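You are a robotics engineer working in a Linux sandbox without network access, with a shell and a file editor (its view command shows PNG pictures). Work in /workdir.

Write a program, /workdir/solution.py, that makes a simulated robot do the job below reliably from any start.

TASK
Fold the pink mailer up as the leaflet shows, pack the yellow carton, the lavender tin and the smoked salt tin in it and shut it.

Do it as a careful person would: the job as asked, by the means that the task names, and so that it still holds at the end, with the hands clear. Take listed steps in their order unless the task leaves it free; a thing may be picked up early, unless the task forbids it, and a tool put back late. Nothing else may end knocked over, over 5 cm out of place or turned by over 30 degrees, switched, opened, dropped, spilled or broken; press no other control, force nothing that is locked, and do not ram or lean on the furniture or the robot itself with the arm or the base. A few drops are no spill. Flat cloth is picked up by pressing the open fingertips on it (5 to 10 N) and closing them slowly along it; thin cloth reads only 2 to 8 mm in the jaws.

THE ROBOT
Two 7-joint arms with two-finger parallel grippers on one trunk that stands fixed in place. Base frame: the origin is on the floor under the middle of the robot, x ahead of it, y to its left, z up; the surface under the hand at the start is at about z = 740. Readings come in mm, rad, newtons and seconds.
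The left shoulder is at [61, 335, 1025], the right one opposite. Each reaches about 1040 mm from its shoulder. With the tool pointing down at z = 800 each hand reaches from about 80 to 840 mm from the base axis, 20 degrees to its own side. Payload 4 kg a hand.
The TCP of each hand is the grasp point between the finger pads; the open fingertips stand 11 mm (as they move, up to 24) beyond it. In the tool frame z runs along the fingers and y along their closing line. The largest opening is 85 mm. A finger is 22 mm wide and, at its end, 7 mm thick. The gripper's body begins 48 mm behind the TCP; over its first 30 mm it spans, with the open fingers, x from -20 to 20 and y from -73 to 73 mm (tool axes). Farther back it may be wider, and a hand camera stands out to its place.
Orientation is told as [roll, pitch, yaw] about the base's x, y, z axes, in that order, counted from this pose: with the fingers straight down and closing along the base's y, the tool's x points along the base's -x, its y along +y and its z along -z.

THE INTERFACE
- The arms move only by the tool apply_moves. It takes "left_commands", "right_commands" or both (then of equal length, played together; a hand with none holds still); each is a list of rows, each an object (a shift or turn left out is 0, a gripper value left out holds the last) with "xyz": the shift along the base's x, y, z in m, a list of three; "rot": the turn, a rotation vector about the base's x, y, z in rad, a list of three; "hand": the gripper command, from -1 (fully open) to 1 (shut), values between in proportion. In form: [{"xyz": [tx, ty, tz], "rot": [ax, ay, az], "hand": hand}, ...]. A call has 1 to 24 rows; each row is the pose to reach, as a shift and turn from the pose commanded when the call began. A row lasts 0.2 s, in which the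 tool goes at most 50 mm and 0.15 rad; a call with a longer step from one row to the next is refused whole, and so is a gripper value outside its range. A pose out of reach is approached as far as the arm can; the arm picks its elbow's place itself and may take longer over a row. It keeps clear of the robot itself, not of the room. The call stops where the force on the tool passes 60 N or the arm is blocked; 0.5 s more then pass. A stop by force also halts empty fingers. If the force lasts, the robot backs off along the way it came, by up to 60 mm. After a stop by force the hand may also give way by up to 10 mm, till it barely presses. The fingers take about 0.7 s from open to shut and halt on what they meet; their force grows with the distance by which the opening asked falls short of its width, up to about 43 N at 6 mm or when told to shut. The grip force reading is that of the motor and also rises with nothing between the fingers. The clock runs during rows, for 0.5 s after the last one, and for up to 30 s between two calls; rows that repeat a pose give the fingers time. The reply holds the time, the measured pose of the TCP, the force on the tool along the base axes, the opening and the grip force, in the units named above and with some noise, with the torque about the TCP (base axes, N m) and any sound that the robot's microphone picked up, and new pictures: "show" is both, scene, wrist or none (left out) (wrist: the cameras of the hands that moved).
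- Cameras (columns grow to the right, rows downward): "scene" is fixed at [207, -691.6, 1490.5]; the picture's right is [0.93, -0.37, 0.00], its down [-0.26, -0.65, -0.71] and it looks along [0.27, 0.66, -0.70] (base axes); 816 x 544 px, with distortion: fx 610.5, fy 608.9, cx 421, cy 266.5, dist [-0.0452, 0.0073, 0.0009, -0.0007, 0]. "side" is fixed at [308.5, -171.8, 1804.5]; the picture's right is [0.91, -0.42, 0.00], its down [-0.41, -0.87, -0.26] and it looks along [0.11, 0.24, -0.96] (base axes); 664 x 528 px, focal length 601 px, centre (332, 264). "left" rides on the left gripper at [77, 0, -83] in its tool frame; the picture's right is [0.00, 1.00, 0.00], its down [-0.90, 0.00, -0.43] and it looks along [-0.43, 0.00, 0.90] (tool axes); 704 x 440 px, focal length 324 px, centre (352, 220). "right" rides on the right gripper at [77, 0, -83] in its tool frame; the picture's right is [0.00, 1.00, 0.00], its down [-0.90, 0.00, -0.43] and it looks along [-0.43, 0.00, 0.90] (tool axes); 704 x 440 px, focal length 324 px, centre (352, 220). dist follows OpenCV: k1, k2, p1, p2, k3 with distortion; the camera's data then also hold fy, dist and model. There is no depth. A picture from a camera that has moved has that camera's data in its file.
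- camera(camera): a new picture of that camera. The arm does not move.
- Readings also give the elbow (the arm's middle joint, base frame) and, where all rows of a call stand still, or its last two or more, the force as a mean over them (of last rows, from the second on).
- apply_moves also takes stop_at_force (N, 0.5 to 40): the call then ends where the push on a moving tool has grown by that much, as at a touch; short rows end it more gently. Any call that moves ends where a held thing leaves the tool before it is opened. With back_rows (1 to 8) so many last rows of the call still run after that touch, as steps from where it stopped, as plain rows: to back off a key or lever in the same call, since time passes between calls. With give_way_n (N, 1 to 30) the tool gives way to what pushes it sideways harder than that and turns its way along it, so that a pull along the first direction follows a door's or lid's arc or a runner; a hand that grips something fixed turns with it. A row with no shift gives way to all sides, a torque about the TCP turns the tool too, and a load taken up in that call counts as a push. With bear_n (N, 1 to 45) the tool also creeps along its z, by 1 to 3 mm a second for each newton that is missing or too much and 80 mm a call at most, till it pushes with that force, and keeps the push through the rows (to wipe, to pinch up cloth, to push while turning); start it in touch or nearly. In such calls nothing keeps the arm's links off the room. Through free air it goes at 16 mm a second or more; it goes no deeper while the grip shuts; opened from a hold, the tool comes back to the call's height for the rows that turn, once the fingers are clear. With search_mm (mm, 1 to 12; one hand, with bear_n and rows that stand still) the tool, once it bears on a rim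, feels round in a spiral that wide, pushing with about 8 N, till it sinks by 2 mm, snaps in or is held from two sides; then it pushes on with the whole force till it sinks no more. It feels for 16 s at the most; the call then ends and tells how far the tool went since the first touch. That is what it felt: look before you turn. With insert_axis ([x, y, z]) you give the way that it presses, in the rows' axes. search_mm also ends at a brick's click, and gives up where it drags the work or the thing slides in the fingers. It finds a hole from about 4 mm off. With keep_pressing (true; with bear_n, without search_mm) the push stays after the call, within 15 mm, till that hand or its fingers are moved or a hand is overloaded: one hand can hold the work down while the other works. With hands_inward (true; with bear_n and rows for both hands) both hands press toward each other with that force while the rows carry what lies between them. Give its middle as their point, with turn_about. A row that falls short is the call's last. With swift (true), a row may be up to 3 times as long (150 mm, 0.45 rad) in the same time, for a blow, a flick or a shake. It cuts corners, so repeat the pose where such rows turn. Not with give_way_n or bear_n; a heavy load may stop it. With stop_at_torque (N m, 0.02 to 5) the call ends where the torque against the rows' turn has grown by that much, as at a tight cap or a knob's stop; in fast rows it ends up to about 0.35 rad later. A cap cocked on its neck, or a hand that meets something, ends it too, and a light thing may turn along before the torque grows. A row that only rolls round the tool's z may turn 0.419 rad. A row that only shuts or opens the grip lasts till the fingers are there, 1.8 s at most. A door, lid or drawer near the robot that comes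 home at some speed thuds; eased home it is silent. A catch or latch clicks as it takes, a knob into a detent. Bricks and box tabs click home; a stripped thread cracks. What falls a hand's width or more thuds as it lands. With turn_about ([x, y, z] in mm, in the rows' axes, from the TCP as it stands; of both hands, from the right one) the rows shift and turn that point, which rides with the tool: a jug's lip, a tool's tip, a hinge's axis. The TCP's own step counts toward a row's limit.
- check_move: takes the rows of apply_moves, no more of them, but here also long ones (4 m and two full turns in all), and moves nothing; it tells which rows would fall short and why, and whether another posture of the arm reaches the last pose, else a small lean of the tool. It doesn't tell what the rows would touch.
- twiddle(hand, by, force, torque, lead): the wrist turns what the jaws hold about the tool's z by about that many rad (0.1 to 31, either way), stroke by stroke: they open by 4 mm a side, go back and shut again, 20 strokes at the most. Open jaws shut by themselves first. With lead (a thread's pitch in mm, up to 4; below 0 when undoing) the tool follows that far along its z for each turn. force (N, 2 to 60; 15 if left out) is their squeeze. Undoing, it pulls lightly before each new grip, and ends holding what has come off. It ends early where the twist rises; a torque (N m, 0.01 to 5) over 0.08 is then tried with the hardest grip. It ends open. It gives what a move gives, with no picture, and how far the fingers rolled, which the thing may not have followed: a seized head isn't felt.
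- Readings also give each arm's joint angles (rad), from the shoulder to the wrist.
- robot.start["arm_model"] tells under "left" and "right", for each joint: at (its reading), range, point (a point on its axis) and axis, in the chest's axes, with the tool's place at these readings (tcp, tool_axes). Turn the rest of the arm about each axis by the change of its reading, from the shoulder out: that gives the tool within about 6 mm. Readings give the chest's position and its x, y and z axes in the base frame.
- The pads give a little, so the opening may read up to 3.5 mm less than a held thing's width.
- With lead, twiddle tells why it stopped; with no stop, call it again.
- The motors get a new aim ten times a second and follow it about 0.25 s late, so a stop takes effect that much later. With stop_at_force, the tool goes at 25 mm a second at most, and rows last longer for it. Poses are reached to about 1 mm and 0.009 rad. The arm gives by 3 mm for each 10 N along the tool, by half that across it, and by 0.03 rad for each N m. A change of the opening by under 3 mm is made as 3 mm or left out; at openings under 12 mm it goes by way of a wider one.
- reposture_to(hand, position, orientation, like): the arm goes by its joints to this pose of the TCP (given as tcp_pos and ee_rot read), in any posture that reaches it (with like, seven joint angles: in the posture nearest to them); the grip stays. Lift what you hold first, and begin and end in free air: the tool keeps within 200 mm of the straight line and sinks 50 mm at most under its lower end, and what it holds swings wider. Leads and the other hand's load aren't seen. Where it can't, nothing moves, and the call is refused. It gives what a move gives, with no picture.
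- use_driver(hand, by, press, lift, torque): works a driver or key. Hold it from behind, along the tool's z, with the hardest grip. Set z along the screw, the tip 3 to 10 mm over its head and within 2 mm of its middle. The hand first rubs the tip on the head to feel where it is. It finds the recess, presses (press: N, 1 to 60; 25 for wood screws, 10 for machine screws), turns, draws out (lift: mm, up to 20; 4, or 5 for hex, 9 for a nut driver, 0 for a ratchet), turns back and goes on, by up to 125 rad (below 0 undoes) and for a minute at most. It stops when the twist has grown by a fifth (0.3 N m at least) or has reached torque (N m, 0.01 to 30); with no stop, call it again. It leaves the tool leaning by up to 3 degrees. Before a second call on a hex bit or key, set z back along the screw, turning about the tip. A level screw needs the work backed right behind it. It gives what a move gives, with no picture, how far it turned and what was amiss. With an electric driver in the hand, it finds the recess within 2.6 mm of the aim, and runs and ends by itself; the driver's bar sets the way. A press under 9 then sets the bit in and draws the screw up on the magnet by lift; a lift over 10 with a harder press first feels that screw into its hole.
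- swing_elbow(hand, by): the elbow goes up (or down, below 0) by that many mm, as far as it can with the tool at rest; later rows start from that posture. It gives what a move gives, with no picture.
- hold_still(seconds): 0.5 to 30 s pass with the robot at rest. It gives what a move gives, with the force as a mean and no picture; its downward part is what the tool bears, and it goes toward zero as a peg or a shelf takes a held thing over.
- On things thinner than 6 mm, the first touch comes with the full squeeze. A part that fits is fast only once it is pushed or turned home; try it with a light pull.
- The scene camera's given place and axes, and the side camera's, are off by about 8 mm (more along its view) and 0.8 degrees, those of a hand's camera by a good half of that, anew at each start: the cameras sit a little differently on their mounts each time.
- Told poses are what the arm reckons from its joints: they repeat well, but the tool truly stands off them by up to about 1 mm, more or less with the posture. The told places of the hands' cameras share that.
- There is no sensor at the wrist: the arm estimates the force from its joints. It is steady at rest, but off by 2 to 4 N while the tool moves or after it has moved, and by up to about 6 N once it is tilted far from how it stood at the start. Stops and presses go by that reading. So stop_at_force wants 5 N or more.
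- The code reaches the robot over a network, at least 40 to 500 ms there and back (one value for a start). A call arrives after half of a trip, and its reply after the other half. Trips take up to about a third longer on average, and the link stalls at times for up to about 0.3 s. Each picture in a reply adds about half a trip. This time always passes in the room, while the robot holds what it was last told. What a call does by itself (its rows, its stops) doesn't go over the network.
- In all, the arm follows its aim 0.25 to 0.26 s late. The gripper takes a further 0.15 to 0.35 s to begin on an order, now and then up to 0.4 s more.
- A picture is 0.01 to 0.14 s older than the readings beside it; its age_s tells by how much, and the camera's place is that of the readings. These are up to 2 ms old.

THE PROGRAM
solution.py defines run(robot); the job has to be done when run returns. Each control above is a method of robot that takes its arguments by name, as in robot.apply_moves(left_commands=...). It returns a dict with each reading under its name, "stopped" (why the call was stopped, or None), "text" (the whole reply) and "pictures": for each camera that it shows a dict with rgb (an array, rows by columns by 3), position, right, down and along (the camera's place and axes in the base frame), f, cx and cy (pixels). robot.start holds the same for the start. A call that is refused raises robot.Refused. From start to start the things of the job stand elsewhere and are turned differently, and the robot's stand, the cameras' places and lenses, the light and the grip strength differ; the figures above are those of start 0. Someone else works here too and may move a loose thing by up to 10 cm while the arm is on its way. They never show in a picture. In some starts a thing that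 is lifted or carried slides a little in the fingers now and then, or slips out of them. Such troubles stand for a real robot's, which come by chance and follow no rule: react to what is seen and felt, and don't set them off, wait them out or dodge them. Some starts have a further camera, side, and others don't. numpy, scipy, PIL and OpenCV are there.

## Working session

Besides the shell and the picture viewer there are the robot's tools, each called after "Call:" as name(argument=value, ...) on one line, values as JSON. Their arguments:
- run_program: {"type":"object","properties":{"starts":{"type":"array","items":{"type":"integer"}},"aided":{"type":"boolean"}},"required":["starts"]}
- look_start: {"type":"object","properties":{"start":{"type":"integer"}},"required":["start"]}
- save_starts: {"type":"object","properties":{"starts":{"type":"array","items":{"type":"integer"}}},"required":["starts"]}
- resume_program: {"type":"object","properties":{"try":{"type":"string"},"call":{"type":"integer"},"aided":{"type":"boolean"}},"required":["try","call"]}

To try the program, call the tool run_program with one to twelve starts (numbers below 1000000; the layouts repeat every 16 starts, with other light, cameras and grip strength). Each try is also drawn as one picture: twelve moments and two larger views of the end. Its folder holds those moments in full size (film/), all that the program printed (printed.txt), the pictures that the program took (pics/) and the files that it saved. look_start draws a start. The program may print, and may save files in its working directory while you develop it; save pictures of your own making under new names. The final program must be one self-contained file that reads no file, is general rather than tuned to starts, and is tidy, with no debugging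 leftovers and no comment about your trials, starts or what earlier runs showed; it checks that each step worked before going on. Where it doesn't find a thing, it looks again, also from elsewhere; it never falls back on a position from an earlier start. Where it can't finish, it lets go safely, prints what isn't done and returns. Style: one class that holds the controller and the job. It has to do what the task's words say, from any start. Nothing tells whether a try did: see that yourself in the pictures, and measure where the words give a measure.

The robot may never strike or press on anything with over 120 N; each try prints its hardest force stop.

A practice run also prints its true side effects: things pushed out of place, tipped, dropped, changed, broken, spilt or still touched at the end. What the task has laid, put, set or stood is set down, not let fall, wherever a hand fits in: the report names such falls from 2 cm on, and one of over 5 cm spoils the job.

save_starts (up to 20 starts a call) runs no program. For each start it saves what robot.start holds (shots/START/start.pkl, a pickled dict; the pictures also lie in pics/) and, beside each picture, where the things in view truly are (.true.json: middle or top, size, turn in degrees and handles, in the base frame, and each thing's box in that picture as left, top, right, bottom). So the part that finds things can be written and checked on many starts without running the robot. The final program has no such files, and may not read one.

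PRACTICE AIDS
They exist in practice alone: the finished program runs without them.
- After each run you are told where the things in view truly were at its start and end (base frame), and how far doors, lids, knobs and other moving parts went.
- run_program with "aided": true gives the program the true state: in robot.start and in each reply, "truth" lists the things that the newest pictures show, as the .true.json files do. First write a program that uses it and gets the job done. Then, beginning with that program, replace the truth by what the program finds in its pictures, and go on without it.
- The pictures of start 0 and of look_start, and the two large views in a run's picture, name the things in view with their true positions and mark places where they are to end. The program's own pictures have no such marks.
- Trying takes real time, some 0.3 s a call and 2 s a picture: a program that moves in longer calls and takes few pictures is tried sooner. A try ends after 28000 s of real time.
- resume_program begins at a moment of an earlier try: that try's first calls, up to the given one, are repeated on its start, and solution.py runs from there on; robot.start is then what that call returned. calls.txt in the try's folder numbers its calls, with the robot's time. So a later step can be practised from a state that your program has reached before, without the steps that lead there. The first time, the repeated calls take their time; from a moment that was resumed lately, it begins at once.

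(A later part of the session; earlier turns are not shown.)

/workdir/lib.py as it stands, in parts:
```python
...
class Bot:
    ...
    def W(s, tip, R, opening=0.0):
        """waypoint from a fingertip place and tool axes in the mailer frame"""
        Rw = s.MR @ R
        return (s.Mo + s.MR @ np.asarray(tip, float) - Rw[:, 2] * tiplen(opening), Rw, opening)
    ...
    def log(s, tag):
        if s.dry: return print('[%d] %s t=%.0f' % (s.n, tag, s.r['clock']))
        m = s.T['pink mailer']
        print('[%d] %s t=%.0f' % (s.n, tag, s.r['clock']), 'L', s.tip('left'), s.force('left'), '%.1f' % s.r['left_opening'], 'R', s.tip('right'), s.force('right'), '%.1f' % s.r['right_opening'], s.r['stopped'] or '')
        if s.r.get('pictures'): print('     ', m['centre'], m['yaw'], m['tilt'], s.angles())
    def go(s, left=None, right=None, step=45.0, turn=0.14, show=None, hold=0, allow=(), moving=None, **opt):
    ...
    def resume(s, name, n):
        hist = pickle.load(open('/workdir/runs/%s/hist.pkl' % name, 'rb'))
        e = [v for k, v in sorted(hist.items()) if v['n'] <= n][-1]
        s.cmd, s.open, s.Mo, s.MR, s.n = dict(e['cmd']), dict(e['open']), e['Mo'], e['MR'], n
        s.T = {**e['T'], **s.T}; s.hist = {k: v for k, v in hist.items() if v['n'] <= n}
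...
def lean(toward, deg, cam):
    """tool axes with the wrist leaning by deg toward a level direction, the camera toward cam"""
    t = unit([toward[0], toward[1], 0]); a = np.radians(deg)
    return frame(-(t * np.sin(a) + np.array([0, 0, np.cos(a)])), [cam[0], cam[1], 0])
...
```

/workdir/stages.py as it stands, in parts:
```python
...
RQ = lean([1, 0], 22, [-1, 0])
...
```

```bash
cd /workdir; cat geo.py viz.py dry.py; ls runs/027_start15 runs/027_start15/pics | head -80; tail -30 runs/027_start15/printed.txt
```

```text
import numpy as np
from scipy.spatial.transform import Rotation as Rot
def mirror(poly): return [(-x, y) for x, y in poly][::-1]
def build():
    P = {}
    def add(name, parent, point, axis, poly): P[name] = (parent, np.array([*point, 1.5], float), np.array([*axis, 0], float), np.array(poly, float))
    add('floor', None, (0, 0), (1, 0), [(-88, -54), (88, -54), (88, 54), (-88, 54)])
    add('fw', 'floor', (0, -54), (-1, 0), [(-85, -115), (85, -115), (85, -54), (-85, -54)])
    add('bw', 'floor', (0, 54), (1, 0), [(-85, 54), (85, 54), (85, 115), (-85, 115)])
    add('lid', 'bw', (0, 115), (1, 0), [(-77.5, 115), (77.5, 115), (77.5, 219), (-77.5, 219)])
    add('tf', 'lid', (0, 219), (1, 0), [(-72, 219), (72, 219), (72, 256), (66, 267), (55, 272), (-55, 272), (-66, 267), (-72, 256)])
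    for s, k in ((-1, 'l'), (1, 'r')):
        f = (lambda p: p) if s > 0 else mirror
        add(k + 'fe', 'fw', (s * 84.5, 0), (0, -s), f([(84.5, -111), (108.5, -111), (133, -95), (133, -55.5), (84.5, -55.5)]))
        add(k + 'be', 'bw', (s * 84.5, 0), (0, -s), f([(84.5, 55.5), (133, 55.5), (133, 95), (108.5, 111), (84.5, 111)]))
        add(k + 'ow', 'floor', (s * 88, 0), (0, -s), f([(88, -54), (149, -54), (149, 54), (88, 54)]))
        add(k + 'wt', k + 'ow', (s * 149, 0), (0, -s), f([(149, -50), (155.5, -50), (155.5, 50), (149, 50)]))
        add(k + 'iw', k + 'wt', (s * 155.5, 0), (0, -s), f([(155.5, -48), (213, -48), (213, 48), (155.5, 48)]))
        add(k + 'lw', 'lid', (s * 77.5, 0), (0, -s), f([(77.5, 118), (90, 121), (100, 128), (110, 138), (120, 151), (128, 162), (128, 194), (77.5, 210)]))
    return P
PANELS = build()
def poses(ang):
    T = {}
    for n, (par, p, ax, poly) in PANELS.items():
        R = Rot.from_rotvec(ax * np.radians(ang.get(n, 0.0))).as_matrix() if par else np.eye(3)
        t = p - R @ p
        T[n] = (R, t) if par is None else (T[par][0] @ R, T[par][0] @ t + T[par][1])
    return T
def dist(points, ang):
    out = {}
    for n, (R, t) in poses(ang).items():
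        q = (points - t) @ R; poly = PANELS[n][3]
        e = np.roll(poly, -1, 0) - poly; nrm = np.column_stack([e[:, 1], -e[:, 0]]) / np.linalg.norm(e, axis=1)[:, None]
        d2 = (q[:, :2] @ nrm.T - (poly * nrm).sum(1)).max(1); dz = np.abs(q[:, 2] - 1.5) - 1.5
        out[n] = np.where((d2 > 0) | (dz > 0), np.hypot(np.maximum(d2, 0), np.maximum(dz, 0)), np.maximum(d2, dz))
    return out
def boxpts(x0, x1, y0, y1, s0, s1, d=4.0):
    g = [np.linspace(a, b, max(2, int(abs(b - a) / d) + 1)) for a, b in ((x0, x1), (y0, y1), (s0, s1))]
    G = np.stack(np.meshgrid(*g, indexing='ij'), -1)
    m = np.ones(G.shape[:3], bool); m[1:-1, 1:-1, 1:-1] = False
    return G[m]
_cache = {}
def gripper(op):
    """points (x, y, s from the present tip) and their part names"""
    op = 2 * round(op / 2)
    if op in _cache: return _cache[op]
    h = op / 2; f = op / 47.0; shift = 24.1 - (10.6 - 44.0 + np.sqrt(57.5**2 - (37.0 - (85.4 - op) / 2) ** 2))
    parts = {'tip': [], 'finger': [], 'link': [], 'body': [], 'cam': [], 'conn': []}
    for s in np.arange(0, 110, 3.0):
        y = np.interp(s, [0, 8, 38, 47, 90 - shift, 100 - shift, 110], [h + 4, h + 13, h + 13, h * .94 + 28, max(62 + min(f, 1.8) * 5, h + 28), 55 + min(f, 1.5) * 12, 42])
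        x = 11 if s < 40 else 19.5; y0 = h if s < 74 - shift else 0
        for sg in (-1, 1): parts['tip' if s < 12 else 'finger' if s < 40 else 'link'].append(boxpts(-x, x, sg * y0, sg * y, s, s)) 
    a = np.linspace(0, 2 * np.pi, 40, endpoint=False)
    for s in np.arange(104, 340, 6.0): r = 38 if s < 170 else 47; parts['body'].append(np.column_stack([r * np.cos(a), r * np.sin(a), np.full(40, s - shift)]))
    parts['cam'] += [boxpts(40, 96, -22, 22, 110 - shift, 144 - shift), boxpts(30, 75, -45, 45, 160 - shift, 205 - shift, 6)]
    parts['conn'].append(boxpts(-58, -38, -20, 20, 110 - shift, 149 - shift))
    pts = np.vstack([np.vstack(v) for v in parts.values()]); names = np.concatenate([[k] * len(np.vstack(v)) for k, v in parts.items()])
    _cache[op] = (pts * [1, 1, -1], names); return _cache[op]
import json,glob,pickle,numpy as np,cv2
def project(p,P):
    d=np.asarray(P,float)-np.asarray(p['position'])
    z=d@np.asarray(p['along']); x=d@np.asarray(p['right'])/z; y=d@np.asarray(p['down'])/z
    if 'dist' in p:
        k1,k2,p1,p2,k3=p['dist']; r2=x*x+y*y; s=1+k1*r2+k2*r2*r2+k3*r2**3
        x,y=x*s+2*p1*x*y+p2*(r2+2*x*x), y*s+p1*(r2+2*y*y)+2*p2*x*y
    u=p['cx']+p['f']*x; v=p['cy']+p.get('fy',p['f'])*y
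    u=np.where(z>1,u,-1e4)
    return np.stack([u,v],-1)
def topview(p,x0=100,x1=1100,y0=-600,y1=800,res=2.5,z=741):
    xs=np.arange(x1,x0,-res); ys=np.arange(y1,y0,-res)
    X,Y=np.meshgrid(xs,ys,indexing='ij')
    uv=project(p,np.stack([X,Y,np.full_like(X,z)],-1)).astype(np.float32)
    return cv2.remap(p['rgb'],uv[...,0],uv[...,1],cv2.INTER_LINEAR)
def truth(i):
    T={}
    for f in glob.glob(f'/workdir/shots/{i}/pics/*.true.json'):
        for t in json.load(open(f))['things']: T[t['name']]=t
    return T
def start(i): return pickle.load(open(f'/workdir/shots/{i}/start.pkl','rb'))
def loadpic(path):
    p=json.load(open(path+'.json')); p['rgb']=cv2.imread(path+'.png')[...,::-1].copy(); return p
def mview(p,Mo,yaw,x0=-230,x1=230,y0=-130,y1=290,res=0.3,z=743):
    xs=np.arange(x0,x1,res); ys=np.arange(y1,y0,-res)
    X,Y=np.meshgrid(xs,ys); a=np.radians(yaw)
    P=np.stack([Mo[0]+np.cos(a)*X-np.sin(a)*Y,Mo[1]+np.sin(a)*X+np.cos(a)*Y,np.full_like(X,z)],-1)
    uv=project(p,P).astype(np.float32)
    im=cv2.remap(p['rgb'],uv[...,0],uv[...,1],cv2.INTER_CUBIC)
    return im
def grid(im,x0,y1,res,step=20):
    im=im.copy(); H,W=im.shape[:2]
    for x in range(-400,400,step):
        u=int(round((x-x0)/res))
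        if 0<=u<W:
            cv2.putText(im,str(x),(u+2,12),0,.4,(255,255,0))
            for y in range(-400,400,step):
                v=int(round((y1-y)/res))
                if 0<=v<H: cv2.drawMarker(im,(u,v),(0,0,255),cv2.MARKER_CROSS,5)
    for y in range(-400,400,step):
        v=int(round((y1-y)/res))
        if 0<=v<H: cv2.putText(im,str(y),(2,v-2),0,.4,(255,255,0))
    return im
"""dry run: python3 dry.py  (runs dry(robot) of solution.py against a perfect robot, prints clearances and reach)"""
import numpy as np, geo, sys, pickle
from scipy.spatial.transform import Rotation as Rot
R0 = np.diag([-1.0, 1.0, -1.0])
SH = {'left': np.array([60., 330, 1025]), 'right': np.array([60., -330, 1025])}
class Fake:
    class Refused(Exception): pass
    dry = True
    def __init__(s, start):
        s.start = dict(start); s.r = dict(start); s.bot = None; s.margin = 5
        s.pose = {h: (np.array(start[h + '_tcp_pos'], float), Rot.from_euler('xyz', start[h + '_ee_rot']).as_matrix() @ R0) for h in SH}
    def reply(s):
        for h, (p, R) in s.pose.items(): s.r[h + '_tcp_pos'] = p.tolist(); s.r[h + '_ee_rot'] = Rot.from_matrix(R @ R0.T).as_euler('xyz').tolist()
        s.r.update(text='', stopped=None, pictures={}); return dict(s.r)
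    def camera(s, camera): r = s.reply(); r['pictures'] = {camera: None}; return r
    def hold_still(s, seconds): s.r['clock'] += seconds; return s.reply()
    def apply_moves(s, left_commands=None, right_commands=None, **kw):
        b = s.bot; cmds = {h: c for h, c in (('left', left_commands), ('right', right_commands)) if c}
        base = dict(s.pose); n = len(next(iter(cmds.values()))); notes = {}
        for i in range(n):
            prev = dict(s.pose)
            for h, c in cmds.items():
                s.pose[h] = (base[h][0] + np.array(c[i]['xyz']) * 1000, Rot.from_rotvec(c[i]['rot']).as_matrix() @ base[h][1])
                op = s.r[h + '_opening'] = (1 - c[i]['hand']) / 2 * 85
                p, R = s.pose[h]; d = np.linalg.norm(p - R[:, 2] * 309.5 - SH[h])
                if not 252 < d < 728: notes.setdefault((h, 'REACH'), []).append((i, round(d)))
            state = b.model_state(i / max(n - 1, 1))
            for h in SH:
                if h not in cmds and not b.moving: continue
                op = s.r[h + '_opening']; pts, names = geo.gripper(op)
                for f in (1.0, 0.66, 0.33):
                    if f < 1 and np.linalg.norm(s.pose[h][0] - prev[h][0]) < 12: break
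                    p = f * s.pose[h][0] + (1 - f) * prev[h][0]; R = s.pose[h][1]
                    tl = 10.6 - 44.0 + np.sqrt(57.5**2 - (37.0 - (85.4 - op) / 2) ** 2)
                    q = (pts @ R.T + p + R[:, 2] * tl - b.Mo) @ b.MR
                    ds = geo.dist(q, state); ds['table'] = q[:, 2]
                    for pn, d in ds.items():
                        for part in set(names[d < s.margin]):
                            if part in ('tip', 'finger') and (pn in b.allow or pn == 'table' or h not in cmds or (pn in ('floor', 'row', 'low') and d[names == part].min() > 1.5)): continue
                            notes.setdefault((h, part + '~' + pn), []).append((i, round(d[names == part].min())))
            a, c = [(s.pose[h][0][None] - np.linspace(-20, 310, 23)[:, None] * s.pose[h][1][:, 2]) for h in SH]
            rad = np.interp(np.linspace(-20, 310, 23), [-20, 20, 60, 310], [15, 30, 52, 52])
            gap = (np.linalg.norm(a[:, None] - c[None], axis=2) - rad[:, None] - rad[None]).min()
            if gap < 8: notes.setdefault(('both', 'ARMS'), []).append((i, round(gap)))
        s.r['clock'] += 0.2 * n + 0.9
        if notes: print('    !! call %d (%d rows):' % (b.n + 1, n), '; '.join('%s %s rows %d-%d %s' % (h[0], k, v[0][0], v[-1][0], (min(x[1] for x in v), max(x[1] for x in v)) if k == 'REACH' else min(x[1] for x in v)) for (h, k), v in notes.items()))
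        return s.reply()
if __name__ == '__main__':
    import viz, json, glob
    i = int(sys.argv[1]) if len(sys.argv) > 1 else 15
    st = viz.start(i); st['truth'] = list(viz.truth(i).values())
    ns = {}; exec(open('solution.py').read(), ns); ns['dry'](Fake(st))
runs/027_start15:
calls.txt
film
film.png
hist.pkl
pics
printed.txt
solution.py

runs/027_start15/pics:
035_scene.json
035_scene.png
039_scene.json
039_scene.png
040_scene.json
040_scene.png
051_right.json
051_right.png
052_right.json
052_right.png
061_right.json
061_right.png
062_right.json
062_right.png
065_right.json
065_right.png
067_right.json
067_right.png
074_left.json
074_left.png
076_left.json
076_left.png
078_left.json
078_left.png
080_left.json
080_left.png
085_left.json
085_left.png
085_right.json
085_right.png
085_scene.json
085_scene.png
086_left.json
086_left.png
086_right.json
086_right.png
088_right.json
088_right.png
088_scene.json
088_scene.png
089_left.json
089_left.png
090_left.json
090_left.png
093_left.json
093_left.png
094_left.json
094_left.png
095_left.json
095_left.png
096_left.json
096_left.png
097_left.json
097_left.png
099_left.json
099_left.png
099_right.json
099_right.png
100_left.json
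100_left.png
101_left.json
101_left.png
      [437.0, 229.0, 741.0] -86.0 0 bw=80 fw=80 lbe=152 lfe=85 liw=1 llw=1 low=0 lwt=-1 rbe=84 rfe=82 row=0
[56] ear free t=151 L [-159.8   -0.5   24.7] [-0.   1.  -2.1] 0.0 R [15.3  7.1  4.3] [ 2.8 -2.8 14.6] 57.2 
      [437.0, 229.0, 741.0] -86.0 0 bw=80 fw=80 lbe=82 lfe=85 liw=1 low=0 lwt=-1 lid=1 rbe=84 rfe=82 row=0
   >> stopped in row 3 (right hand): the held thing left the tool; the commanded pose is now the measured one
[59] pinch t=159 L [-158.8   -0.8   25.3] [-0.5  0.3 -2.2] 0.0 R [ 31.3 -54.2  28.2] [-0.1 -2.5 -0.9] 2.9 
[60] moved t=161 L [-229.4    0.2   69.9] [ 0.7 -0.1 -2.5] 0.0 R [ 31.  -53.9  28.2] [-0.4 -0.7 -1.5] 2.9 
      [426.0, 229.0, 742.0] -90.0 0 bw=79 fw=90 lfe=85 liw=1 low=0 lwt=-1 lid=1 rbe=84 rfe=82 row=0 rwt=-0
[61] tilted t=165 L [-239.4   -9.6   13.5] [-0.9  0.9 -1. ] 0.0 R [ 36.9 -55.1  52.8] [-0.5 -1.7 -1.2] 2.9 
      [426.0, 226.0, 764.0] -90.0 11 bw=79 fw=83 lfe=85 liw=1 low=0 lwt=-1 lid=1 rbe=84 rfe=82 row=4 rwt=2
[63] lowered t=168 L [-192.2   -9.9   13. ] [-1.5  1.9 -0.3] 0.0 R [ 30.9 -55.3  28.2] [-0.4 -2.5 -0.2] 2.9 
      [426.0, 228.0, 742.0] -90.0 0 bw=79 fw=90 lbe=82 lfe=85 liw=5 low=11 lwt=6 rbe=84 rfe=82 row=1 rwt=1
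[64] up t=171 L [-97.8  -9.6  41. ] [-1.8  2.3 -3. ] 0.0 R [ 31.1 -55.   28.6] [ 1.6 -1.  -1. ] 2.9 
      [426.0, 228.0, 742.0] -90.0 0 bw=78 fw=89 lbe=88 lfe=89 liw=1 llw=1 low=86 lwt=-0 rbe=84 rfe=82 row=0
[65] free t=174 L [-234.2   -9.7   47.4] [ 0.6  1.3 -2.7] 0.0 R [ 31.  -55.1  28.4] [ 0.6 -1.6 -1.9] 2.9 
      [426.0, 228.0, 742.0] -90.0 0 bw=78 fw=90 lfe=85 liw=1 low=41 lwt=0 lid=0 rbe=84 rfe=82 row=0 rwt=1
[67] 90 t=180 L [-101.1  -13.1   91.4] [-0.5  0.9 -0.3] 54.7 R [ 31.4 -55.1  28.1] [ 1.8 -1.6 -2.5] 2.9 
      [426.0, 227.0, 742.0] -90.0 0 bw=78 fw=90 lbe=90 lfe=90 liw=8 llw=1 low=90 lwt=9 rbe=84 rfe=82 row=0
[68] k90 t=183 L [-70.4 -12.7  57.3] [-1.5  0.7  1.3] 55.3 R [ 31.  -55.1  28.3] [ 2.2 -0.2 -3.3] 2.9 
      [426.0, 228.0, 742.0] -90.0 0 bw=78 fw=90 lbe=93 lfe=90 liw=34 llw=1 low=90 lwt=55 rbe=84 rfe=82 row=0
[69] k120 t=184 L [-68.7 -12.9  44.4] [ 0.4 -0.5  1.9] 42.5 R [ 30.9 -55.2  28.1] [ 0.6 -1.8 -2.9] 2.9 
      [426.0, 228.0, 742.0] -90.0 0 bw=79 fw=90 lbe=93 lfe=89 liw=46 llw=1 low=89 lwt=72 rbe=84 rfe=82 row=0
[70] k150 t=187 L [-75.5 -12.7  31.8] [ 2.2 -0.4  1.1] 30.4 R [ 30.8 -55.3  28.1] [ 0.6 -1.2 -3.2] 2.9 
      [426.0, 228.0, 742.0] -90.0 0 bw=79 fw=90 lbe=89 lfe=89 liw=79 llw=1 low=88 lwt=69 rbe=84 rfe=82 row=0
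   >> stopped in row 5 (left hand): the held thing left the tool; the commanded pose is now the measured one
[72] k170 t=190 L [-81.4 -13.1  24.7] [2.9 0.9 0.3] 18.0 R [ 30.4 -55.1  28.1] [-0.9 -1.  -2.5] 2.9 
      [426.0, 229.0, 742.0] -90.0 0 bw=80 fw=90 lbe=89 lfe=89 liw=104 llw=1 low=89 lwt=64 rbe=84 rfe=82 row=0
[73] shut t=192 L [-84.7 -12.9  22.1] [2.4 1.2 2. ] 9.2 R [ 31.  -55.4  28. ] [-0.5 -1.3 -2.2] 2.9 
      [426.0, 228.0, 742.0] -90.0 0 bw=80 fw=90 lbe=90 lfe=90 liw=114 llw=1 low=90 lwt=66 rbe=84 rfe=82 row=0
[74] open t=194 L [-84.2 -13.   22.1] [1.6 1.  0.4] 30.1 R [ 31.  -55.4  28.1] [-0.2 -1.5 -2.4] 2.9 
      [426.0, 228.0, 742.0] -90.0 0 bw=81 fw=90 lbe=89 lfe=89 liw=106 llw=1 low=89 lwt=59 rbe=84 rfe=82 row=0
```

View /workdir/start0/pics/000_scene.png

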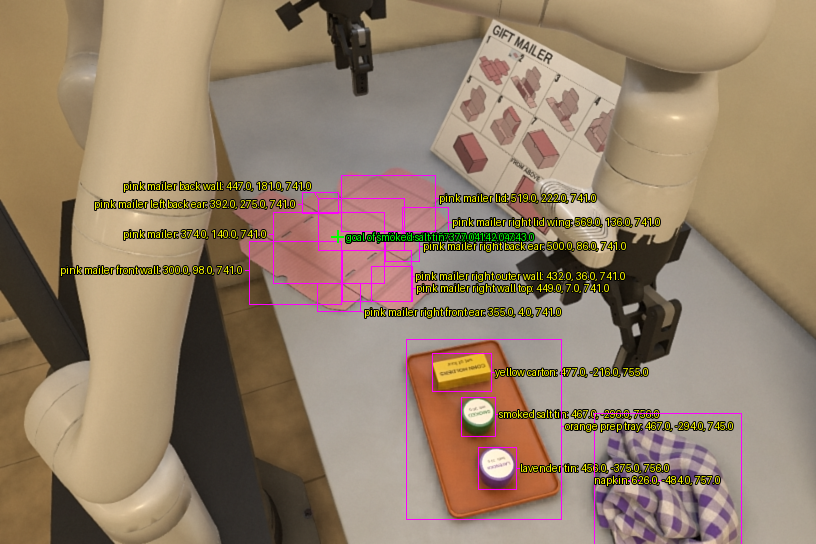

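```bash
cd /workdir; python3 -c "
import cv2,numpy as np
ims=[cv2.imread('runs/027_start15/pics/%s.png'%n) for n in ('099_left','100_left','101_left','099_right')]
cv2.imwrite('v/a.png',np.vstack([np.hstack(ims[:2]),np.hstack(ims[2:])]))
"; tail -12 runs/027_start15/calls.txt; cat runs/027_start15/pics/101_left.json | head -30
```

```text
63 168.2 s apply_moves
64 171.4 s apply_moves
65 173.7 s apply_moves
66 177.3 s apply_moves
67 180.5 s apply_moves
68 182.8 s apply_moves
69 184.4 s apply_moves
70 186.6 s apply_moves
71 188.8 s apply_moves
72 190.0 s apply_moves
73 192.0 s apply_moves
74 194.1 s apply_moves
{"position": [337.3, 312.8, 868.7], "right": [-0.002, 1.0, 0.0044], "down": [0.9043, -0.0002, 0.4271], "along": [0.4271, 0.0048, -0.9042], "f": 324.4, "cx": 352.0, "cy": 220.0, "age_s": 0.032}
```

View /workdir/v/a.png

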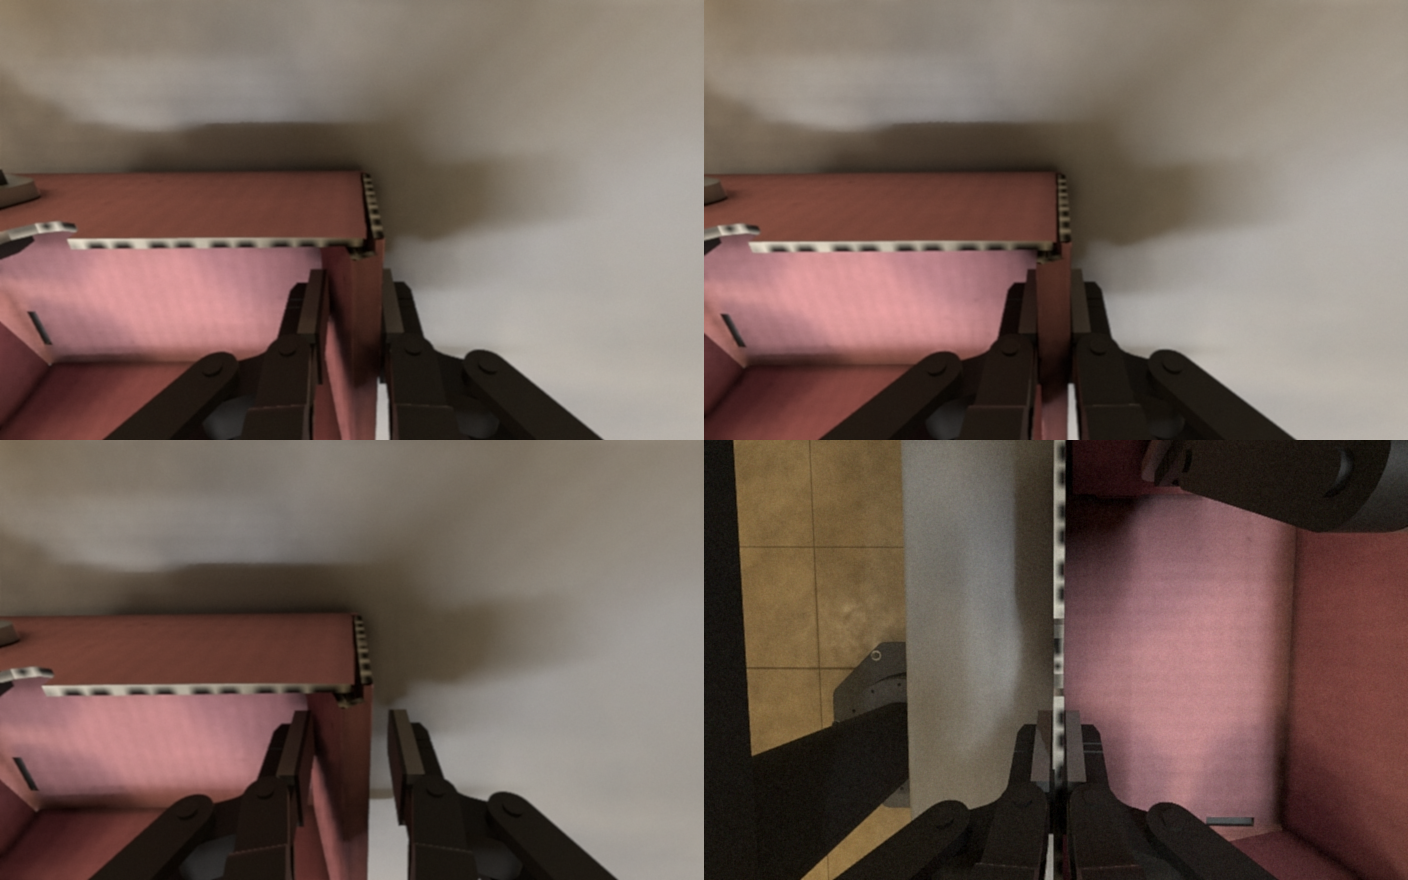

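```bash
cd /workdir
cat > e.py <<'E'
def run(robot):
    b = Bot(robot); b.resume('027_start15', 73)
    try:
        RV = lean([1, 0], 0, [0, -1])
        for z in (17, 13, 9, 22):
            b.go(left=b.W([-85, -13, z], RV, 0), hold=2, show='wrist'); b.log('down %d' % z); print('grip', b.r['left_grip_force'])
        b.go(left=b.W([-85, -13, 22], RV, 30), hold=3, show='wrist'); b.log('open')
    except SystemExit as e: print(e)
E
cat lib.py stages.py e.py > solution.py
```

```text
(no output)
```

Call:
resume_program(try="027_start15", call=73, aided=true)

```text
start 15: the program ran to its end; ended at 200 s after 5 calls; force stops 0; side effects: gift box front is still touched; gift box left inner is still touched; picture: runs/028_start15/film.png
truly, at the start (base frame, mm): pink mailer middle [440.0, 183.0, 741.0], turned -78.0 degrees; yellow carton middle [488.0, -304.0, 755.0], turned 7.0 degrees; pink mailer inside top [444.0, 184.0, 743.0], turned -78.0 degrees; lavender tin middle [468.0, -146.0, 756.0], turned 7.0 degrees; smoked salt tin middle [478.0, -225.0, 756.0], turned 7.0 degrees; pink mailer right back ear middle [544.0, 94.0, 741.0], turned to 0.0 degrees (shut 90.0, open 0.0); pink mailer back wall middle [523.0, 201.0, 741.0], turned to -0.0 degrees (shut 90.0, open 0.0); pink mailer right outer wall middle [465.0, 67.0, 741.0], turned to -0.0 degrees (shut 90.0, open 0.0); pink mailer right lid wing middle [625.0, 121.0, 741.0], turned to 0.0 degrees (shut 90.0, open 0.0); orange prep tray middle [478.0, -227.0, 745.0], turned 7.0 degrees; pink mailer lid middle [604.0, 218.0, 741.0], turned to -0.0 degrees (shut 90.0, open 0.0); pink mailer right wall top middle [472.0, 34.0, 741.0], turned to 0.0 degrees (shut 90.0,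 open 0.0); pink mailer right inner wall middle [479.0, 1.0, 741.0], turned to 0.0 degrees (shut 90.0, open 0.0); pink mailer right front ear middle [381.0, 60.0, 741.0], turned to -0.0 degrees (shut 90.0, open 0.0); pink mailer left back ear middle [499.0, 307.0, 741.0], turned to 0.0 degrees (shut 90.0, open 0.0); pink mailer front wall middle [358.0, 166.0, 741.0], turned to 0.0 degrees (shut 90.0, open 0.0)
truly, at the end (base frame, mm): pink mailer middle [426.0, 228.0, 742.0], turned -90.0 degrees; yellow carton middle [488.0, -304.0, 755.0], turned 7.0 degrees; pink mailer inside top [430.0, 228.0, 743.0], turned -90.0 degrees; lavender tin middle [468.0, -146.0, 756.0], turned 7.0 degrees; smoked salt tin middle [478.0, -225.0, 756.0], turned 7.0 degrees; pink mailer left inner wall middle [426.0, 303.0, 777.0], turned to 104.7 degrees (shut 90.0, open 0.0); pink mailer left outer wall middle [426.0, 317.0, 772.0], turned to 89.2 degrees (shut 90.0, open 0.0); pink mailer left wall top middle [426.0, 314.0, 804.0], turned to 60.2 degrees (shut 90.0, open 0.0); pink mailer left front ear middle [395.0, 313.0, 771.0], turned to 89.4 degrees (shut 90.0, open 0.0); pink mailer front wall middle [372.0, 228.0, 772.0], turned to 89.7 degrees (shut 90.0, open 0.0); pink mailer left back ear middle [461.0, 313.0, 774.0], turned to 89.3 degrees (shut 90.0, open 0.0); pink mailer right front ear middle [395.0, 140.0, 771.0], turned to 82.1 degrees (shut 90.0, open 0.0); pink mailer right back ear middle [461.0, 141.0, 774.0], turned to 84.2 degrees (shut 90.0, open 0.0); pink mailer right outer wall middle [426.0, 109.0, 742.0], turned to 0.4 degrees (shut 90.0, open 0.0); pink mailer left lid wing middle [496.0, 328.0, 854.0], turned to 0.7 degrees (shut 90.0, open 0.0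); pink mailer back wall middle [484.0, 228.0, 772.0], turned to 81.4 degrees (shut 90.0, open 0.0)
truly, parts that move: pink mailer right back ear turns from 90 (shut) to 0 (open) degrees: 0 at the start, -53.8 to 154 on the way, 84.2 at the end; pink mailer back wall turns from 90 (shut) to 0 (open) degrees: -0 at the start, -0 to 156.7 on the way, 81.4 at the end; pink mailer right outer wall turns from 90 (shut) to 0 (open) degrees: -0 at the start, -0.1 to 4.4 on the way, 0.4 at the end; pink mailer right lid wing turns from 90 (shut) to 0 (open) degrees: 0 at the start, 0 to 0.2 on the way, 0.2 at the end; pink mailer lid turns from 90 (shut) to 0 (open) degrees: -0 at the start, -0 to 1.5 on the way, 0.5 at the end; pink mailer right wall top turns from 90 (shut) to 0 (open) degrees: 0 at the start, -0.6 to 1.6 on the way, 1.1 at the end; pink mailer right inner wall turns from 90 (shut) to 0 (open) degrees: 0 at the start, 0 to 0.7 on the way, 0.5 at the end; pink mailer right front ear turns from 90 (shut) to 0 (open) degrees: -0 at the start, -42.6 to 153.2 on the way, 82.1 at the end
[74] down 17 t=194 L [-84.4 -12.9  22.1] [ 1.3 -0.9 13. ] 9.2 R [ 30.6 -55.2  28. ] [-0.3 -1.  -2.5] 2.9 
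      [426.0, 228.0, 742.0] -90.0 0 bw=81 fw=90 lbe=90 lfe=90 liw=115 llw=1 low=90 lwt=65 rbe=84 rfe=82 row=0
grip 43.9
[75] down 13 t=195 L [-84.3 -12.8  22.1] [ 0.4 -2.7 23. ] 9.2 R [ 30.6 -55.2  28. ] [-0.5 -0.5 -2.7] 2.9 
      [426.0, 228.0, 742.0] -90.0 0 bw=81 fw=90 lbe=90 lfe=90 liw=115 llw=1 low=90 lwt=65 rbe=84 rfe=82 row=0
grip 43.2
[76] down 9 t=196 L [-84.3 -12.7  22.1] [-0.3 -4.3 32.9] 9.2 R [ 30.6 -55.2  28. ] [-0.8  0.  -3. ] 2.9 
      [426.0, 228.0, 742.0] -90.0 0 bw=81 fw=90 lbe=90 lfe=90 liw=114 llw=1 low=90 lwt=65 rbe=84 rfe=82 row=0
grip 44.1
[77] down 22 t=198 L [-84.3 -12.9  22.2] [2.  1.  0.1] 9.2 R [ 30.7 -55.3  28.1] [ 0.4 -1.3 -2.1] 2.9 
      [426.0, 228.0, 742.0] -90.0 0 bw=81 fw=90 lbe=90 lfe=90 liw=115 llw=1 low=90 lwt=65 rbe=84 rfe=82 row=0
grip 44.4
[78] open t=200 L [-84.2 -12.8  22.2] [2.  0.8 0.4] 30.1 R [ 30.7 -55.2  28. ] [ 0.4 -1.3 -2.2] 2.9 
      [426.0, 228.0, 742.0] -90.0 0 bw=81 fw=90 lbe=89 lfe=89 liw=105 llw=1 low=89 lwt=60 rbe=84 rfe=82 row=0
```

```bash
cd /workdir; cat > e.py <<'E'
def run(robot):
    b = Bot(robot); b.resume('027_start15', 73)
    try:
        RV = lean([1, 0], 0, [0, -1])
        for op in (12.5, 10.5, 9.0):
            b.go(left=[b.W([-84.5, -13, 22], RV, 18)], hold=1)
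            b.go(left=[b.W([-84.5, -13, 50], RV, 18)])
            b.go(left=[b.W([-84.5, -13, 50], RV, op)], hold=3, show='wrist'); b.log('op %.1f' % op); print('grip', b.r['left_grip_force'])
            for z in (38, 20):
                b.go(left=b.W([-84.5, -13, z], RV, op), step=4, hold=1, show='wrist'); b.log('down %d' % z); print('grip', b.r['left_grip_force'])
        b.go(left=b.W([-85, -13, 22], RV, 30), hold=3, show='wrist'); b.log('open')
    except SystemExit as e: print(e)
E
cat lib.py stages.py e.py > solution.py
```

```text
(no output)
```

Call:
resume_program(try="027_start15", call=73, aided=true)

```text
start 15: the program ran to its end; ended at 221 s after 18 calls; force stops 0; side effects: gift box front is still touched; gift box left inner is still touched; picture: runs/029_start15/film.png
truly, at the start (base frame, mm): pink mailer middle [440.0, 183.0, 741.0], turned -78.0 degrees; yellow carton middle [488.0, -304.0, 755.0], turned 7.0 degrees; pink mailer inside top [444.0, 184.0, 743.0], turned -78.0 degrees; lavender tin middle [468.0, -146.0, 756.0], turned 7.0 degrees; smoked salt tin middle [478.0, -225.0, 756.0], turned 7.0 degrees; pink mailer right back ear middle [544.0, 94.0, 741.0], turned to 0.0 degrees (shut 90.0, open 0.0); pink mailer back wall middle [523.0, 201.0, 741.0], turned to -0.0 degrees (shut 90.0, open 0.0); pink mailer right outer wall middle [465.0, 67.0, 741.0], turned to -0.0 degrees (shut 90.0, open 0.0); pink mailer right lid wing middle [625.0, 121.0, 741.0], turned to 0.0 degrees (shut 90.0, open 0.0); orange prep tray middle [478.0, -227.0, 745.0], turned 7.0 degrees; pink mailer lid middle [604.0, 218.0, 741.0], turned to -0.0 degrees (shut 90.0, open 0.0); pink mailer right wall top middle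 [472.0, 34.0, 741.0], turned to 0.0 degrees (shut 90.0, open 0.0); pink mailer right inner wall middle [479.0, 1.0, 741.0], turned to 0.0 degrees (shut 90.0, open 0.0); pink mailer right front ear middle [381.0, 60.0, 741.0], turned to -0.0 degrees (shut 90.0, open 0.0); pink mailer left back ear middle [499.0, 307.0, 741.0], turned to 0.0 degrees (shut 90.0, open 0.0); pink mailer front wall middle [358.0, 166.0, 741.0], turned to 0.0 degrees (shut 90.0, open 0.0)
truly, at the end (base frame, mm): pink mailer middle [426.0, 228.0, 742.0], turned -90.0 degrees; yellow carton middle [488.0, -304.0, 755.0], turned 7.0 degrees; pink mailer inside top [430.0, 228.0, 743.0], turned -90.0 degrees; lavender tin middle [468.0, -146.0, 756.0], turned 7.0 degrees; smoked salt tin middle [478.0, -225.0, 756.0], turned 7.0 degrees; pink mailer left inner wall middle [426.0, 304.0, 777.0], turned to 107.3 degrees (shut 90.0, open 0.0); pink mailer left outer wall middle [426.0, 317.0, 772.0], turned to 89.3 degrees (shut 90.0, open 0.0); pink mailer left front ear middle [396.0, 313.0, 771.0], turned to 89.4 degrees (shut 90.0, open 0.0); pink mailer left wall top middle [426.0, 314.0, 804.0], turned to 58.4 degrees (shut 90.0, open 0.0); pink mailer front wall middle [372.0, 228.0, 772.0], turned to 89.7 degrees (shut 90.0, open 0.0); pink mailer left back ear middle [461.0, 313.0, 774.0], turned to 89.3 degrees (shut 90.0, open 0.0); pink mailer right front ear middle [395.0, 140.0, 771.0], turned to 82.1 degrees (shut 90.0, open 0.0); pink mailer right back ear middle [461.0, 141.0, 774.0], turned to 84.2 degrees (shut 90.0, open 0.0); pink mailer right outer wall middle [426.0, 109.0, 742.0], turned to 0.7 degrees (shut 90.0, open 0.0); pink mailer left lid wing middle [497.0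, 328.0, 854.0], turned to 0.7 degrees (shut 90.0, open 0.0); pink mailer back wall middle [485.0, 228.0, 772.0], turned to 81.5 degrees (shut 90.0, open 0.0)
truly, parts that move: pink mailer right back ear turns from 90 (shut) to 0 (open) degrees: 0 at the start, 0 to 84.2 on the way, 84.2 at the end; pink mailer back wall turns from 90 (shut) to 0 (open) degrees: -0 at the start, -0 to 81.5 on the way, 81.5 at the end; pink mailer right outer wall turns from 90 (shut) to 0 (open) degrees: -0 at the start, -0 to 0.8 on the way, 0.7 at the end; pink mailer right lid wing turns from 90 (shut) to 0 (open) degrees: 0 at the start, 0 to 0 on the way, 0 at the end; pink mailer lid turns from 90 (shut) to 0 (open) degrees: -0 at the start, -0 to -0 on the way, -0 at the end; pink mailer right wall top turns from 90 (shut) to 0 (open) degrees: 0 at the start, 0 to 0 on the way, 0 at the end; pink mailer right inner wall turns from 90 (shut) to 0 (open) degrees: 0 at the start, 0 to 0 on the way, 0 at the end; pink mailer right front ear turns from 90 (shut) to 0 (open) degrees: -0 at the start, -0 to 82.1 on the way, 82.1 at the end
[76] op 12.5 t=197 L [-83.5 -12.8  50.3] [ 3.1  0.7 -1.8] 13.1 R [ 30.4 -55.4  28. ] [-2.3  0.  -0.6] 2.9 
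      [426.0, 229.0, 742.0] -90.0 0 bw=81 fw=90 lbe=89 lfe=89 liw=110 llw=1 low=89 lwt=51 rbe=84 rfe=82 row=0
grip 3.3
[77] down 38 t=198 L [-83.8 -11.9  39.4] [ 2.5 -0.1  1.2] 12.8 R [ 30.5 -54.9  27.8] [-2.5  0.   0.6] 2.9 
      [426.0, 229.0, 741.0] -90.0 0 bw=81 fw=90 lbe=89 lfe=90 liw=111 llw=1 low=90 lwt=62 rbe=84 rfe=82 row=0
grip 1.1
[78] down 20 t=200 L [-83.8 -12.7  20.4] [ 1.5 -0.7 -0.6] 12.4 R [ 30.9 -54.8  27.8] [-1.1 -0.3 -1.4] 2.9 
      [426.0, 228.0, 742.0] -90.0 0 bw=81 fw=90 lbe=90 lfe=90 liw=115 llw=1 low=90 lwt=62 rbe=84 rfe=82 row=0
grip 0.3
[81] op 10.5 t=205 L [-83.8 -12.4  50.5] [ 3.4  0.7 -0.2] 12.1 R [ 30.6 -55.   28.2] [-2.9 -1.7 -1.6] 2.9 
      [426.0, 229.0, 742.0] -90.0 0 bw=81 fw=90 lbe=90 lfe=90 liw=117 llw=1 low=90 lwt=49 rbe=84 rfe=82 row=0
grip 2.7
   >> stopped in row 3 (left hand): the held thing left the tool; the commanded pose is now the measured one
[83] down 38 t=208 L [-84.4 -12.3  39.3] [2.9 0.3 2. ] 11.2 R [ 30.3 -55.1  27.8] [-0.9 -2.8 -2. ] 2.9 
      [426.0, 229.0, 742.0] -90.0 0 bw=81 fw=90 lbe=90 lfe=90 liw=113 llw=1 low=90 lwt=62 rbe=84 rfe=82 row=0
grip 0.7
[84] down 20 t=210 L [-84.2 -12.5  19.8] [ 2.2  0.4 -0.1] 10.8 R [ 30.6 -55.1  27.8] [-0.1 -2.7 -2. ] 2.9 
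      [426.0, 228.0, 742.0] -90.0 0 bw=81 fw=90 lbe=90 lfe=90 liw=116 llw=1 low=90 lwt=62 rbe=84 rfe=82 row=0
grip 0.6
[87] op 9.0 t=214 L [-83.9 -12.4  50.7] [ 1.8 -1.3  1. ] 10.1 R [ 30.6 -54.9  27.9] [-1.7 -2.6 -2.8] 2.9 
      [426.0, 228.0, 742.0] -90.0 0 bw=81 fw=90 lbe=90 lfe=90 liw=121 llw=1 low=90 lwt=52 rbe=84 rfe=82 row=1
grip 5.1
   >> stopped in row 4 (left hand): the held thing left the tool; the commanded pose is now the measured one
[89] down 38 t=217 L [-83.9 -12.5  39.1] [ 1.2  2.2 -0.1] 9.2 R [ 31.  -55.1  28. ] [ 0.5 -3.2 -2.3] 2.9 
      [426.0, 228.0, 742.0] -90.0 0 bw=81 fw=90 lbe=90 lfe=90 liw=117 llw=1 low=90 lwt=62 rbe=84 rfe=82 row=1
grip 1.9
[90] down 20 t=219 L [-84.2 -13.1  20.6] [0.2 0.3 0.8] 9.2 R [ 30.8 -54.9  28. ] [-1.3 -1.  -1.7] 2.9 
      [426.0, 228.0, 742.0] -90.0 0 bw=82 fw=90 lbe=90 lfe=90 liw=117 llw=1 low=90 lwt=62 rbe=84 rfe=82 row=1
grip 2.1
[91] open t=221 L [-84.9 -13.2  22.5] [ 0.4 -0.4 -1.5] 30.1 R [ 30.6 -54.8  28. ] [-1.8 -0.5 -1.8] 2.9 
      [426.0, 228.0, 742.0] -90.0 0 bw=82 fw=90 lbe=89 lfe=89 liw=107 llw=1 low=89 lwt=58 rbe=84 rfe=82 row=1
```

```bash
cd /workdir; cat > e.py <<'E'
def run(robot):
    b = Bot(robot); b.resume('027_start15', 73)
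    try:
        RV = lean([1, 0], 0, [0, -1])
        for op in (7.8, 6.5, 5.0):
            b.go(left=[b.W([-84.5, -13, 22], RV, 15)], hold=1)
            b.go(left=[b.W([-84.5, -13, 30], RV, 15)])
            b.go(left=[b.W([-84.5, -13, 30], RV, op)], hold=3, show='wrist'); b.log('op %.1f' % op); print('grip', b.r['left_grip_force'])
            for z in (20, 12):
                b.go(left=b.W([-84.5, -13, z], RV, op), step=4, hold=1, show='wrist'); b.log('down %d' % z); print('grip', b.r['left_grip_force'])
        b.go(left=b.W([-85, -13, 22], RV, 30), hold=3, show='wrist'); b.log('open')
    except SystemExit as e: print(e)
E
cat lib.py stages.py e.py > solution.py
```

```text
(no output)
```

Call:
resume_program(try="027_start15", call=73, aided=true)

```text
start 15: the program ran to its end; ended at 218 s after 16 calls; force stops 0; side effects: gift box front is still touched; gift box left inner is still touched; picture: runs/030_start15/film.png
truly, at the start (base frame, mm): pink mailer middle [440.0, 183.0, 741.0], turned -78.0 degrees; yellow carton middle [488.0, -304.0, 755.0], turned 7.0 degrees; pink mailer inside top [444.0, 184.0, 743.0], turned -78.0 degrees; lavender tin middle [468.0, -146.0, 756.0], turned 7.0 degrees; smoked salt tin middle [478.0, -225.0, 756.0], turned 7.0 degrees; pink mailer right back ear middle [544.0, 94.0, 741.0], turned to 0.0 degrees (shut 90.0, open 0.0); pink mailer back wall middle [523.0, 201.0, 741.0], turned to -0.0 degrees (shut 90.0, open 0.0); pink mailer right outer wall middle [465.0, 67.0, 741.0], turned to -0.0 degrees (shut 90.0, open 0.0); pink mailer right lid wing middle [625.0, 121.0, 741.0], turned to 0.0 degrees (shut 90.0, open 0.0); orange prep tray middle [478.0, -227.0, 745.0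], turned 7.0 degrees; pink mailer lid middle [604.0, 218.0, 741.0], turned to -0.0 degrees (shut 90.0, open 0.0); pink mailer right wall top middle [472.0, 34.0, 741.0], turned to 0.0 degrees (shut 90.0, open 0.0); pink mailer right inner wall middle [479.0, 1.0, 741.0], turned to 0.0 degrees (shut 90.0, open 0.0); pink mailer right front ear middle [381.0, 60.0, 741.0], turned to -0.0 degrees (shut 90.0, open 0.0); pink mailer left back ear middle [499.0, 307.0, 741.0], turned to 0.0 degrees (shut 90.0, open 0.0); pink mailer front wall middle [358.0, 166.0, 741.0], turned to 0.0 degrees (shut 90.0, open 0.0)
truly, at the end (base frame, mm): pink mailer middle [426.0, 228.0, 742.0], turned -90.0 degrees; yellow carton middle [488.0, -304.0, 755.0], turned 7.0 degrees; pink mailer inside top [430.0, 228.0, 743.0], turned -90.0 degrees; lavender tin middle [468.0, -146.0, 756.0], turned 7.0 degrees; smoked salt tin middle [478.0, -225.0, 756.0], turned 7.0 degrees; pink mailer left inner wall middle [425.0, 304.0, 777.0], turned to 106.7 degrees (shut 90.0, open 0.0); pink mailer left outer wall middle [425.0, 317.0, 772.0], turned to 89.2 degrees (shut 90.0, open 0.0); pink mailer left wall top middle [425.0, 315.0, 804.0], turned to 58.1 degrees (shut 90.0, open 0.0); pink mailer left front ear middle [395.0, 314.0, 771.0], turned to 89.4 degrees (shut 90.0, open 0.0); pink mailer front wall middle [372.0, 228.0, 772.0], turned to 90.1 degrees (shut 90.0, open 0.0); pink mailer left back ear middle [460.0, 314.0, 774.0], turned to 89.3 degrees (shut 90.0, open 0.0); pink mailer right front ear middle [395.0, 140.0, 771.0], turned to 82.1 degrees (shut 90.0, open 0.0); pink mailer right back ear middle [461.0, 141.0, 774.0], turned to 84.2 degrees (shut 90.0, open 0.0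); pink mailer left lid wing middle [496.0, 328.0, 854.0], turned to 0.7 degrees (shut 90.0, open 0.0); pink mailer right outer wall middle [426.0, 109.0, 742.0], turned to 0.3 degrees (shut 90.0, open 0.0); pink mailer back wall middle [484.0, 229.0, 772.0], turned to 81.4 degrees (shut 90.0, open 0.0)
truly, parts that move: pink mailer right back ear turns from 90 (shut) to 0 (open) degrees: 0 at the start, 0 to 84.2 on the way, 84.2 at the end; pink mailer back wall turns from 90 (shut) to 0 (open) degrees: -0 at the start, -0 to 81.4 on the way, 81.4 at the end; pink mailer right outer wall turns from 90 (shut) to 0 (open) degrees: -0 at the start, -0 to 0.4 on the way, 0.3 at the end; pink mailer right lid wing turns from 90 (shut) to 0 (open) degrees: 0 at the start, 0 to 0 on the way, 0 at the end; pink mailer lid turns from 90 (shut) to 0 (open) degrees: -0 at the start, -0 to -0 on the way, -0 at the end; pink mailer right wall top turns from 90 (shut) to 0 (open) degrees: 0 at the start, 0 to 0 on the way, 0 at the end; pink mailer right inner wall turns from 90 (shut) to 0 (open) degrees: 0 at the start, 0 to 0 on the way, 0 at the end; pink mailer right front ear turns from 90 (shut) to 0 (open) degrees: -0 at the start, -0 to 82.1 on the way, 82.1 at the end
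[76] op 7.8 t=197 L [-84.2 -13.   29.5] [ 0.9  1.4 -1. ] 9.2 R [ 30.8 -55.1  28.2] [ 0.2 -1.1 -0.2] 2.9 
      [426.0, 228.0, 742.0] -90.0 0 bw=81 fw=90 lbe=90 lfe=90 liw=119 llw=1 low=90 lwt=60 rbe=84 rfe=82 row=0
grip 25.4
[77] down 20 t=199 L [-83.9 -12.7  29.3] [-1.1 -2.9 21.5] 9.2 R [ 30.9 -54.9  28. ] [ 0.2  0.2 -1.7] 2.9 
      [426.0, 228.0, 742.0] -90.0 0 bw=81 fw=90 lbe=90 lfe=90 liw=119 llw=1 low=90 lwt=61 rbe=84 rfe=82 row=0
grip 25.6
[78] down 12 t=200 L [-83.9 -11.8  24.3] [-1.1 -3.5 28. ] 9.2 R [ 30.9 -55.   28. ] [ 0.1  0.9 -2.1] 2.9 
      [426.0, 228.0, 742.0] -90.0 0 bw=81 fw=90 lbe=90 lfe=90 liw=118 llw=1 low=90 lwt=62 rbe=84 rfe=82 row=0
grip 26.1
[81] op 6.5 t=204 L [-84.1 -12.3  30. ] [ 0.1  0.1 -2.4] 9.2 R [ 30.9 -55.   28.3] [ 0.2 -0.9 -0.4] 2.9 
      [426.0, 228.0, 742.0] -90.0 0 bw=81 fw=90 lbe=90 lfe=90 liw=120 llw=1 low=90 lwt=60 rbe=84 rfe=82 row=0
grip 8.2
[82] down 20 t=206 L [-84.1 -11.8  25.1] [-0.3 -0.7  9.1] 9.2 R [ 30.9 -54.9  28.2] [ 0.3 -1.2 -1.4] 2.9 
      [426.0, 228.0, 742.0] -90.0 0 bw=81 fw=90 lbe=90 lfe=90 liw=118 llw=1 low=90 lwt=61 rbe=84 rfe=82 row=0
grip 10.5
[83] down 12 t=208 L [-83.9 -11.4  17.8] [-0.4 -0.9 11.5] 9.2 R [ 31.  -54.9  28.2] [ 0.5 -1.  -1.3] 2.9 
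      [426.0, 228.0, 742.0] -90.0 0 bw=81 fw=90 lbe=90 lfe=90 liw=118 llw=1 low=90 lwt=62 rbe=84 rfe=82 row=0
grip 10.7
[86] op 5.0 t=212 L [-84.2 -12.4  29.5] [ 0.3 -0.8 -2. ] 9.2 R [ 30.9 -55.   28.3] [ 0.2 -1.  -1.3] 2.9 
      [426.0, 228.0, 742.0] -90.0 0 bw=81 fw=90 lbe=90 lfe=90 liw=120 llw=1 low=90 lwt=59 rbe=84 rfe=82 row=0
grip 30.7
[87] down 20 t=214 L [-84.1 -12.3  29.4] [-1.3 -4.7 20.5] 9.2 R [ 31.  -54.9  28.2] [ 0.   0.5 -2.3] 2.9 
      [426.0, 228.0, 742.0] -90.0 0 bw=81 fw=90 lbe=90 lfe=90 liw=120 llw=1 low=90 lwt=60 rbe=84 rfe=82 row=0
grip 30.8
[88] down 12 t=216 L [-84.1 -11.2  20.3] [-1.6 -0.8 17.6] 9.2 R [ 30.9 -55.   28.2] [ 0.1  0.1 -2.7] 2.9 
      [426.0, 228.0, 742.0] -90.0 0 bw=81 fw=90 lbe=90 lfe=90 liw=116 llw=1 low=90 lwt=64 rbe=84 rfe=82 row=0
grip 16.7
[89] open t=218 L [-84.5 -12.6  22.1] [ 1.   1.3 -1.7] 30.4 R [ 30.6 -55.3  28.1] [ 0.1 -1.5 -2. ] 2.9 
      [426.0, 229.0, 742.0] -90.0 0 bw=81 fw=90 lbe=89 lfe=89 liw=107 llw=1 low=89 lwt=58 rbe=84 rfe=82 row=0
```

```bash
cd /workdir
cat > e.py <<'E'
def run(robot):
    b = Bot(robot); b.resume('027_start15', 73)
    try:
        RV = lean([1, 0], 0, [0, -1])
        b.Mo = b.Mo + [85, 0, 0]
        b.go(left=b.W([-84.5, -13, 23], RV, 0), right=b.W([32, -54, 29], RQ, 0), step=20)
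        b.go(left=[b.W([-84.5, -13, 23], RV, 16)], right=b.W([32, -54, 28], RQ, 0), hold=1)
        RT = lean([0, -1], 40, [0, -1])
        P = lambda z, op: b.W(np.array([-84.5, 25, z + 7]), RT, op)
        b.go(left=[b.W([-84.5, 10, 30], lean([0, -1], 20, [0, -1]), 16), P(22, 16)], hold=1, show='wrist'); b.log('tilted')
        for z in (15, 12, 9, 6, 3):
            b.go(left=P(z, 16), step=4, hold=2, show='wrist'); b.log('down %d' % z); print('grip', b.r['left_grip_force'])
        b.go(left=P(3, 9), hold=4, show='wrist'); b.log('shut'); print('grip', b.r['left_grip_force'])
        b.go(left=P(3, 30), hold=3, show='wrist'); b.log('open')
        b.go(left=P(25, 30), hold=3, show='both'); b.log('up')
    except SystemExit as e: print(e)
E
cat lib.py stages.py e.py > solution.py
```

```text
(no output)
```

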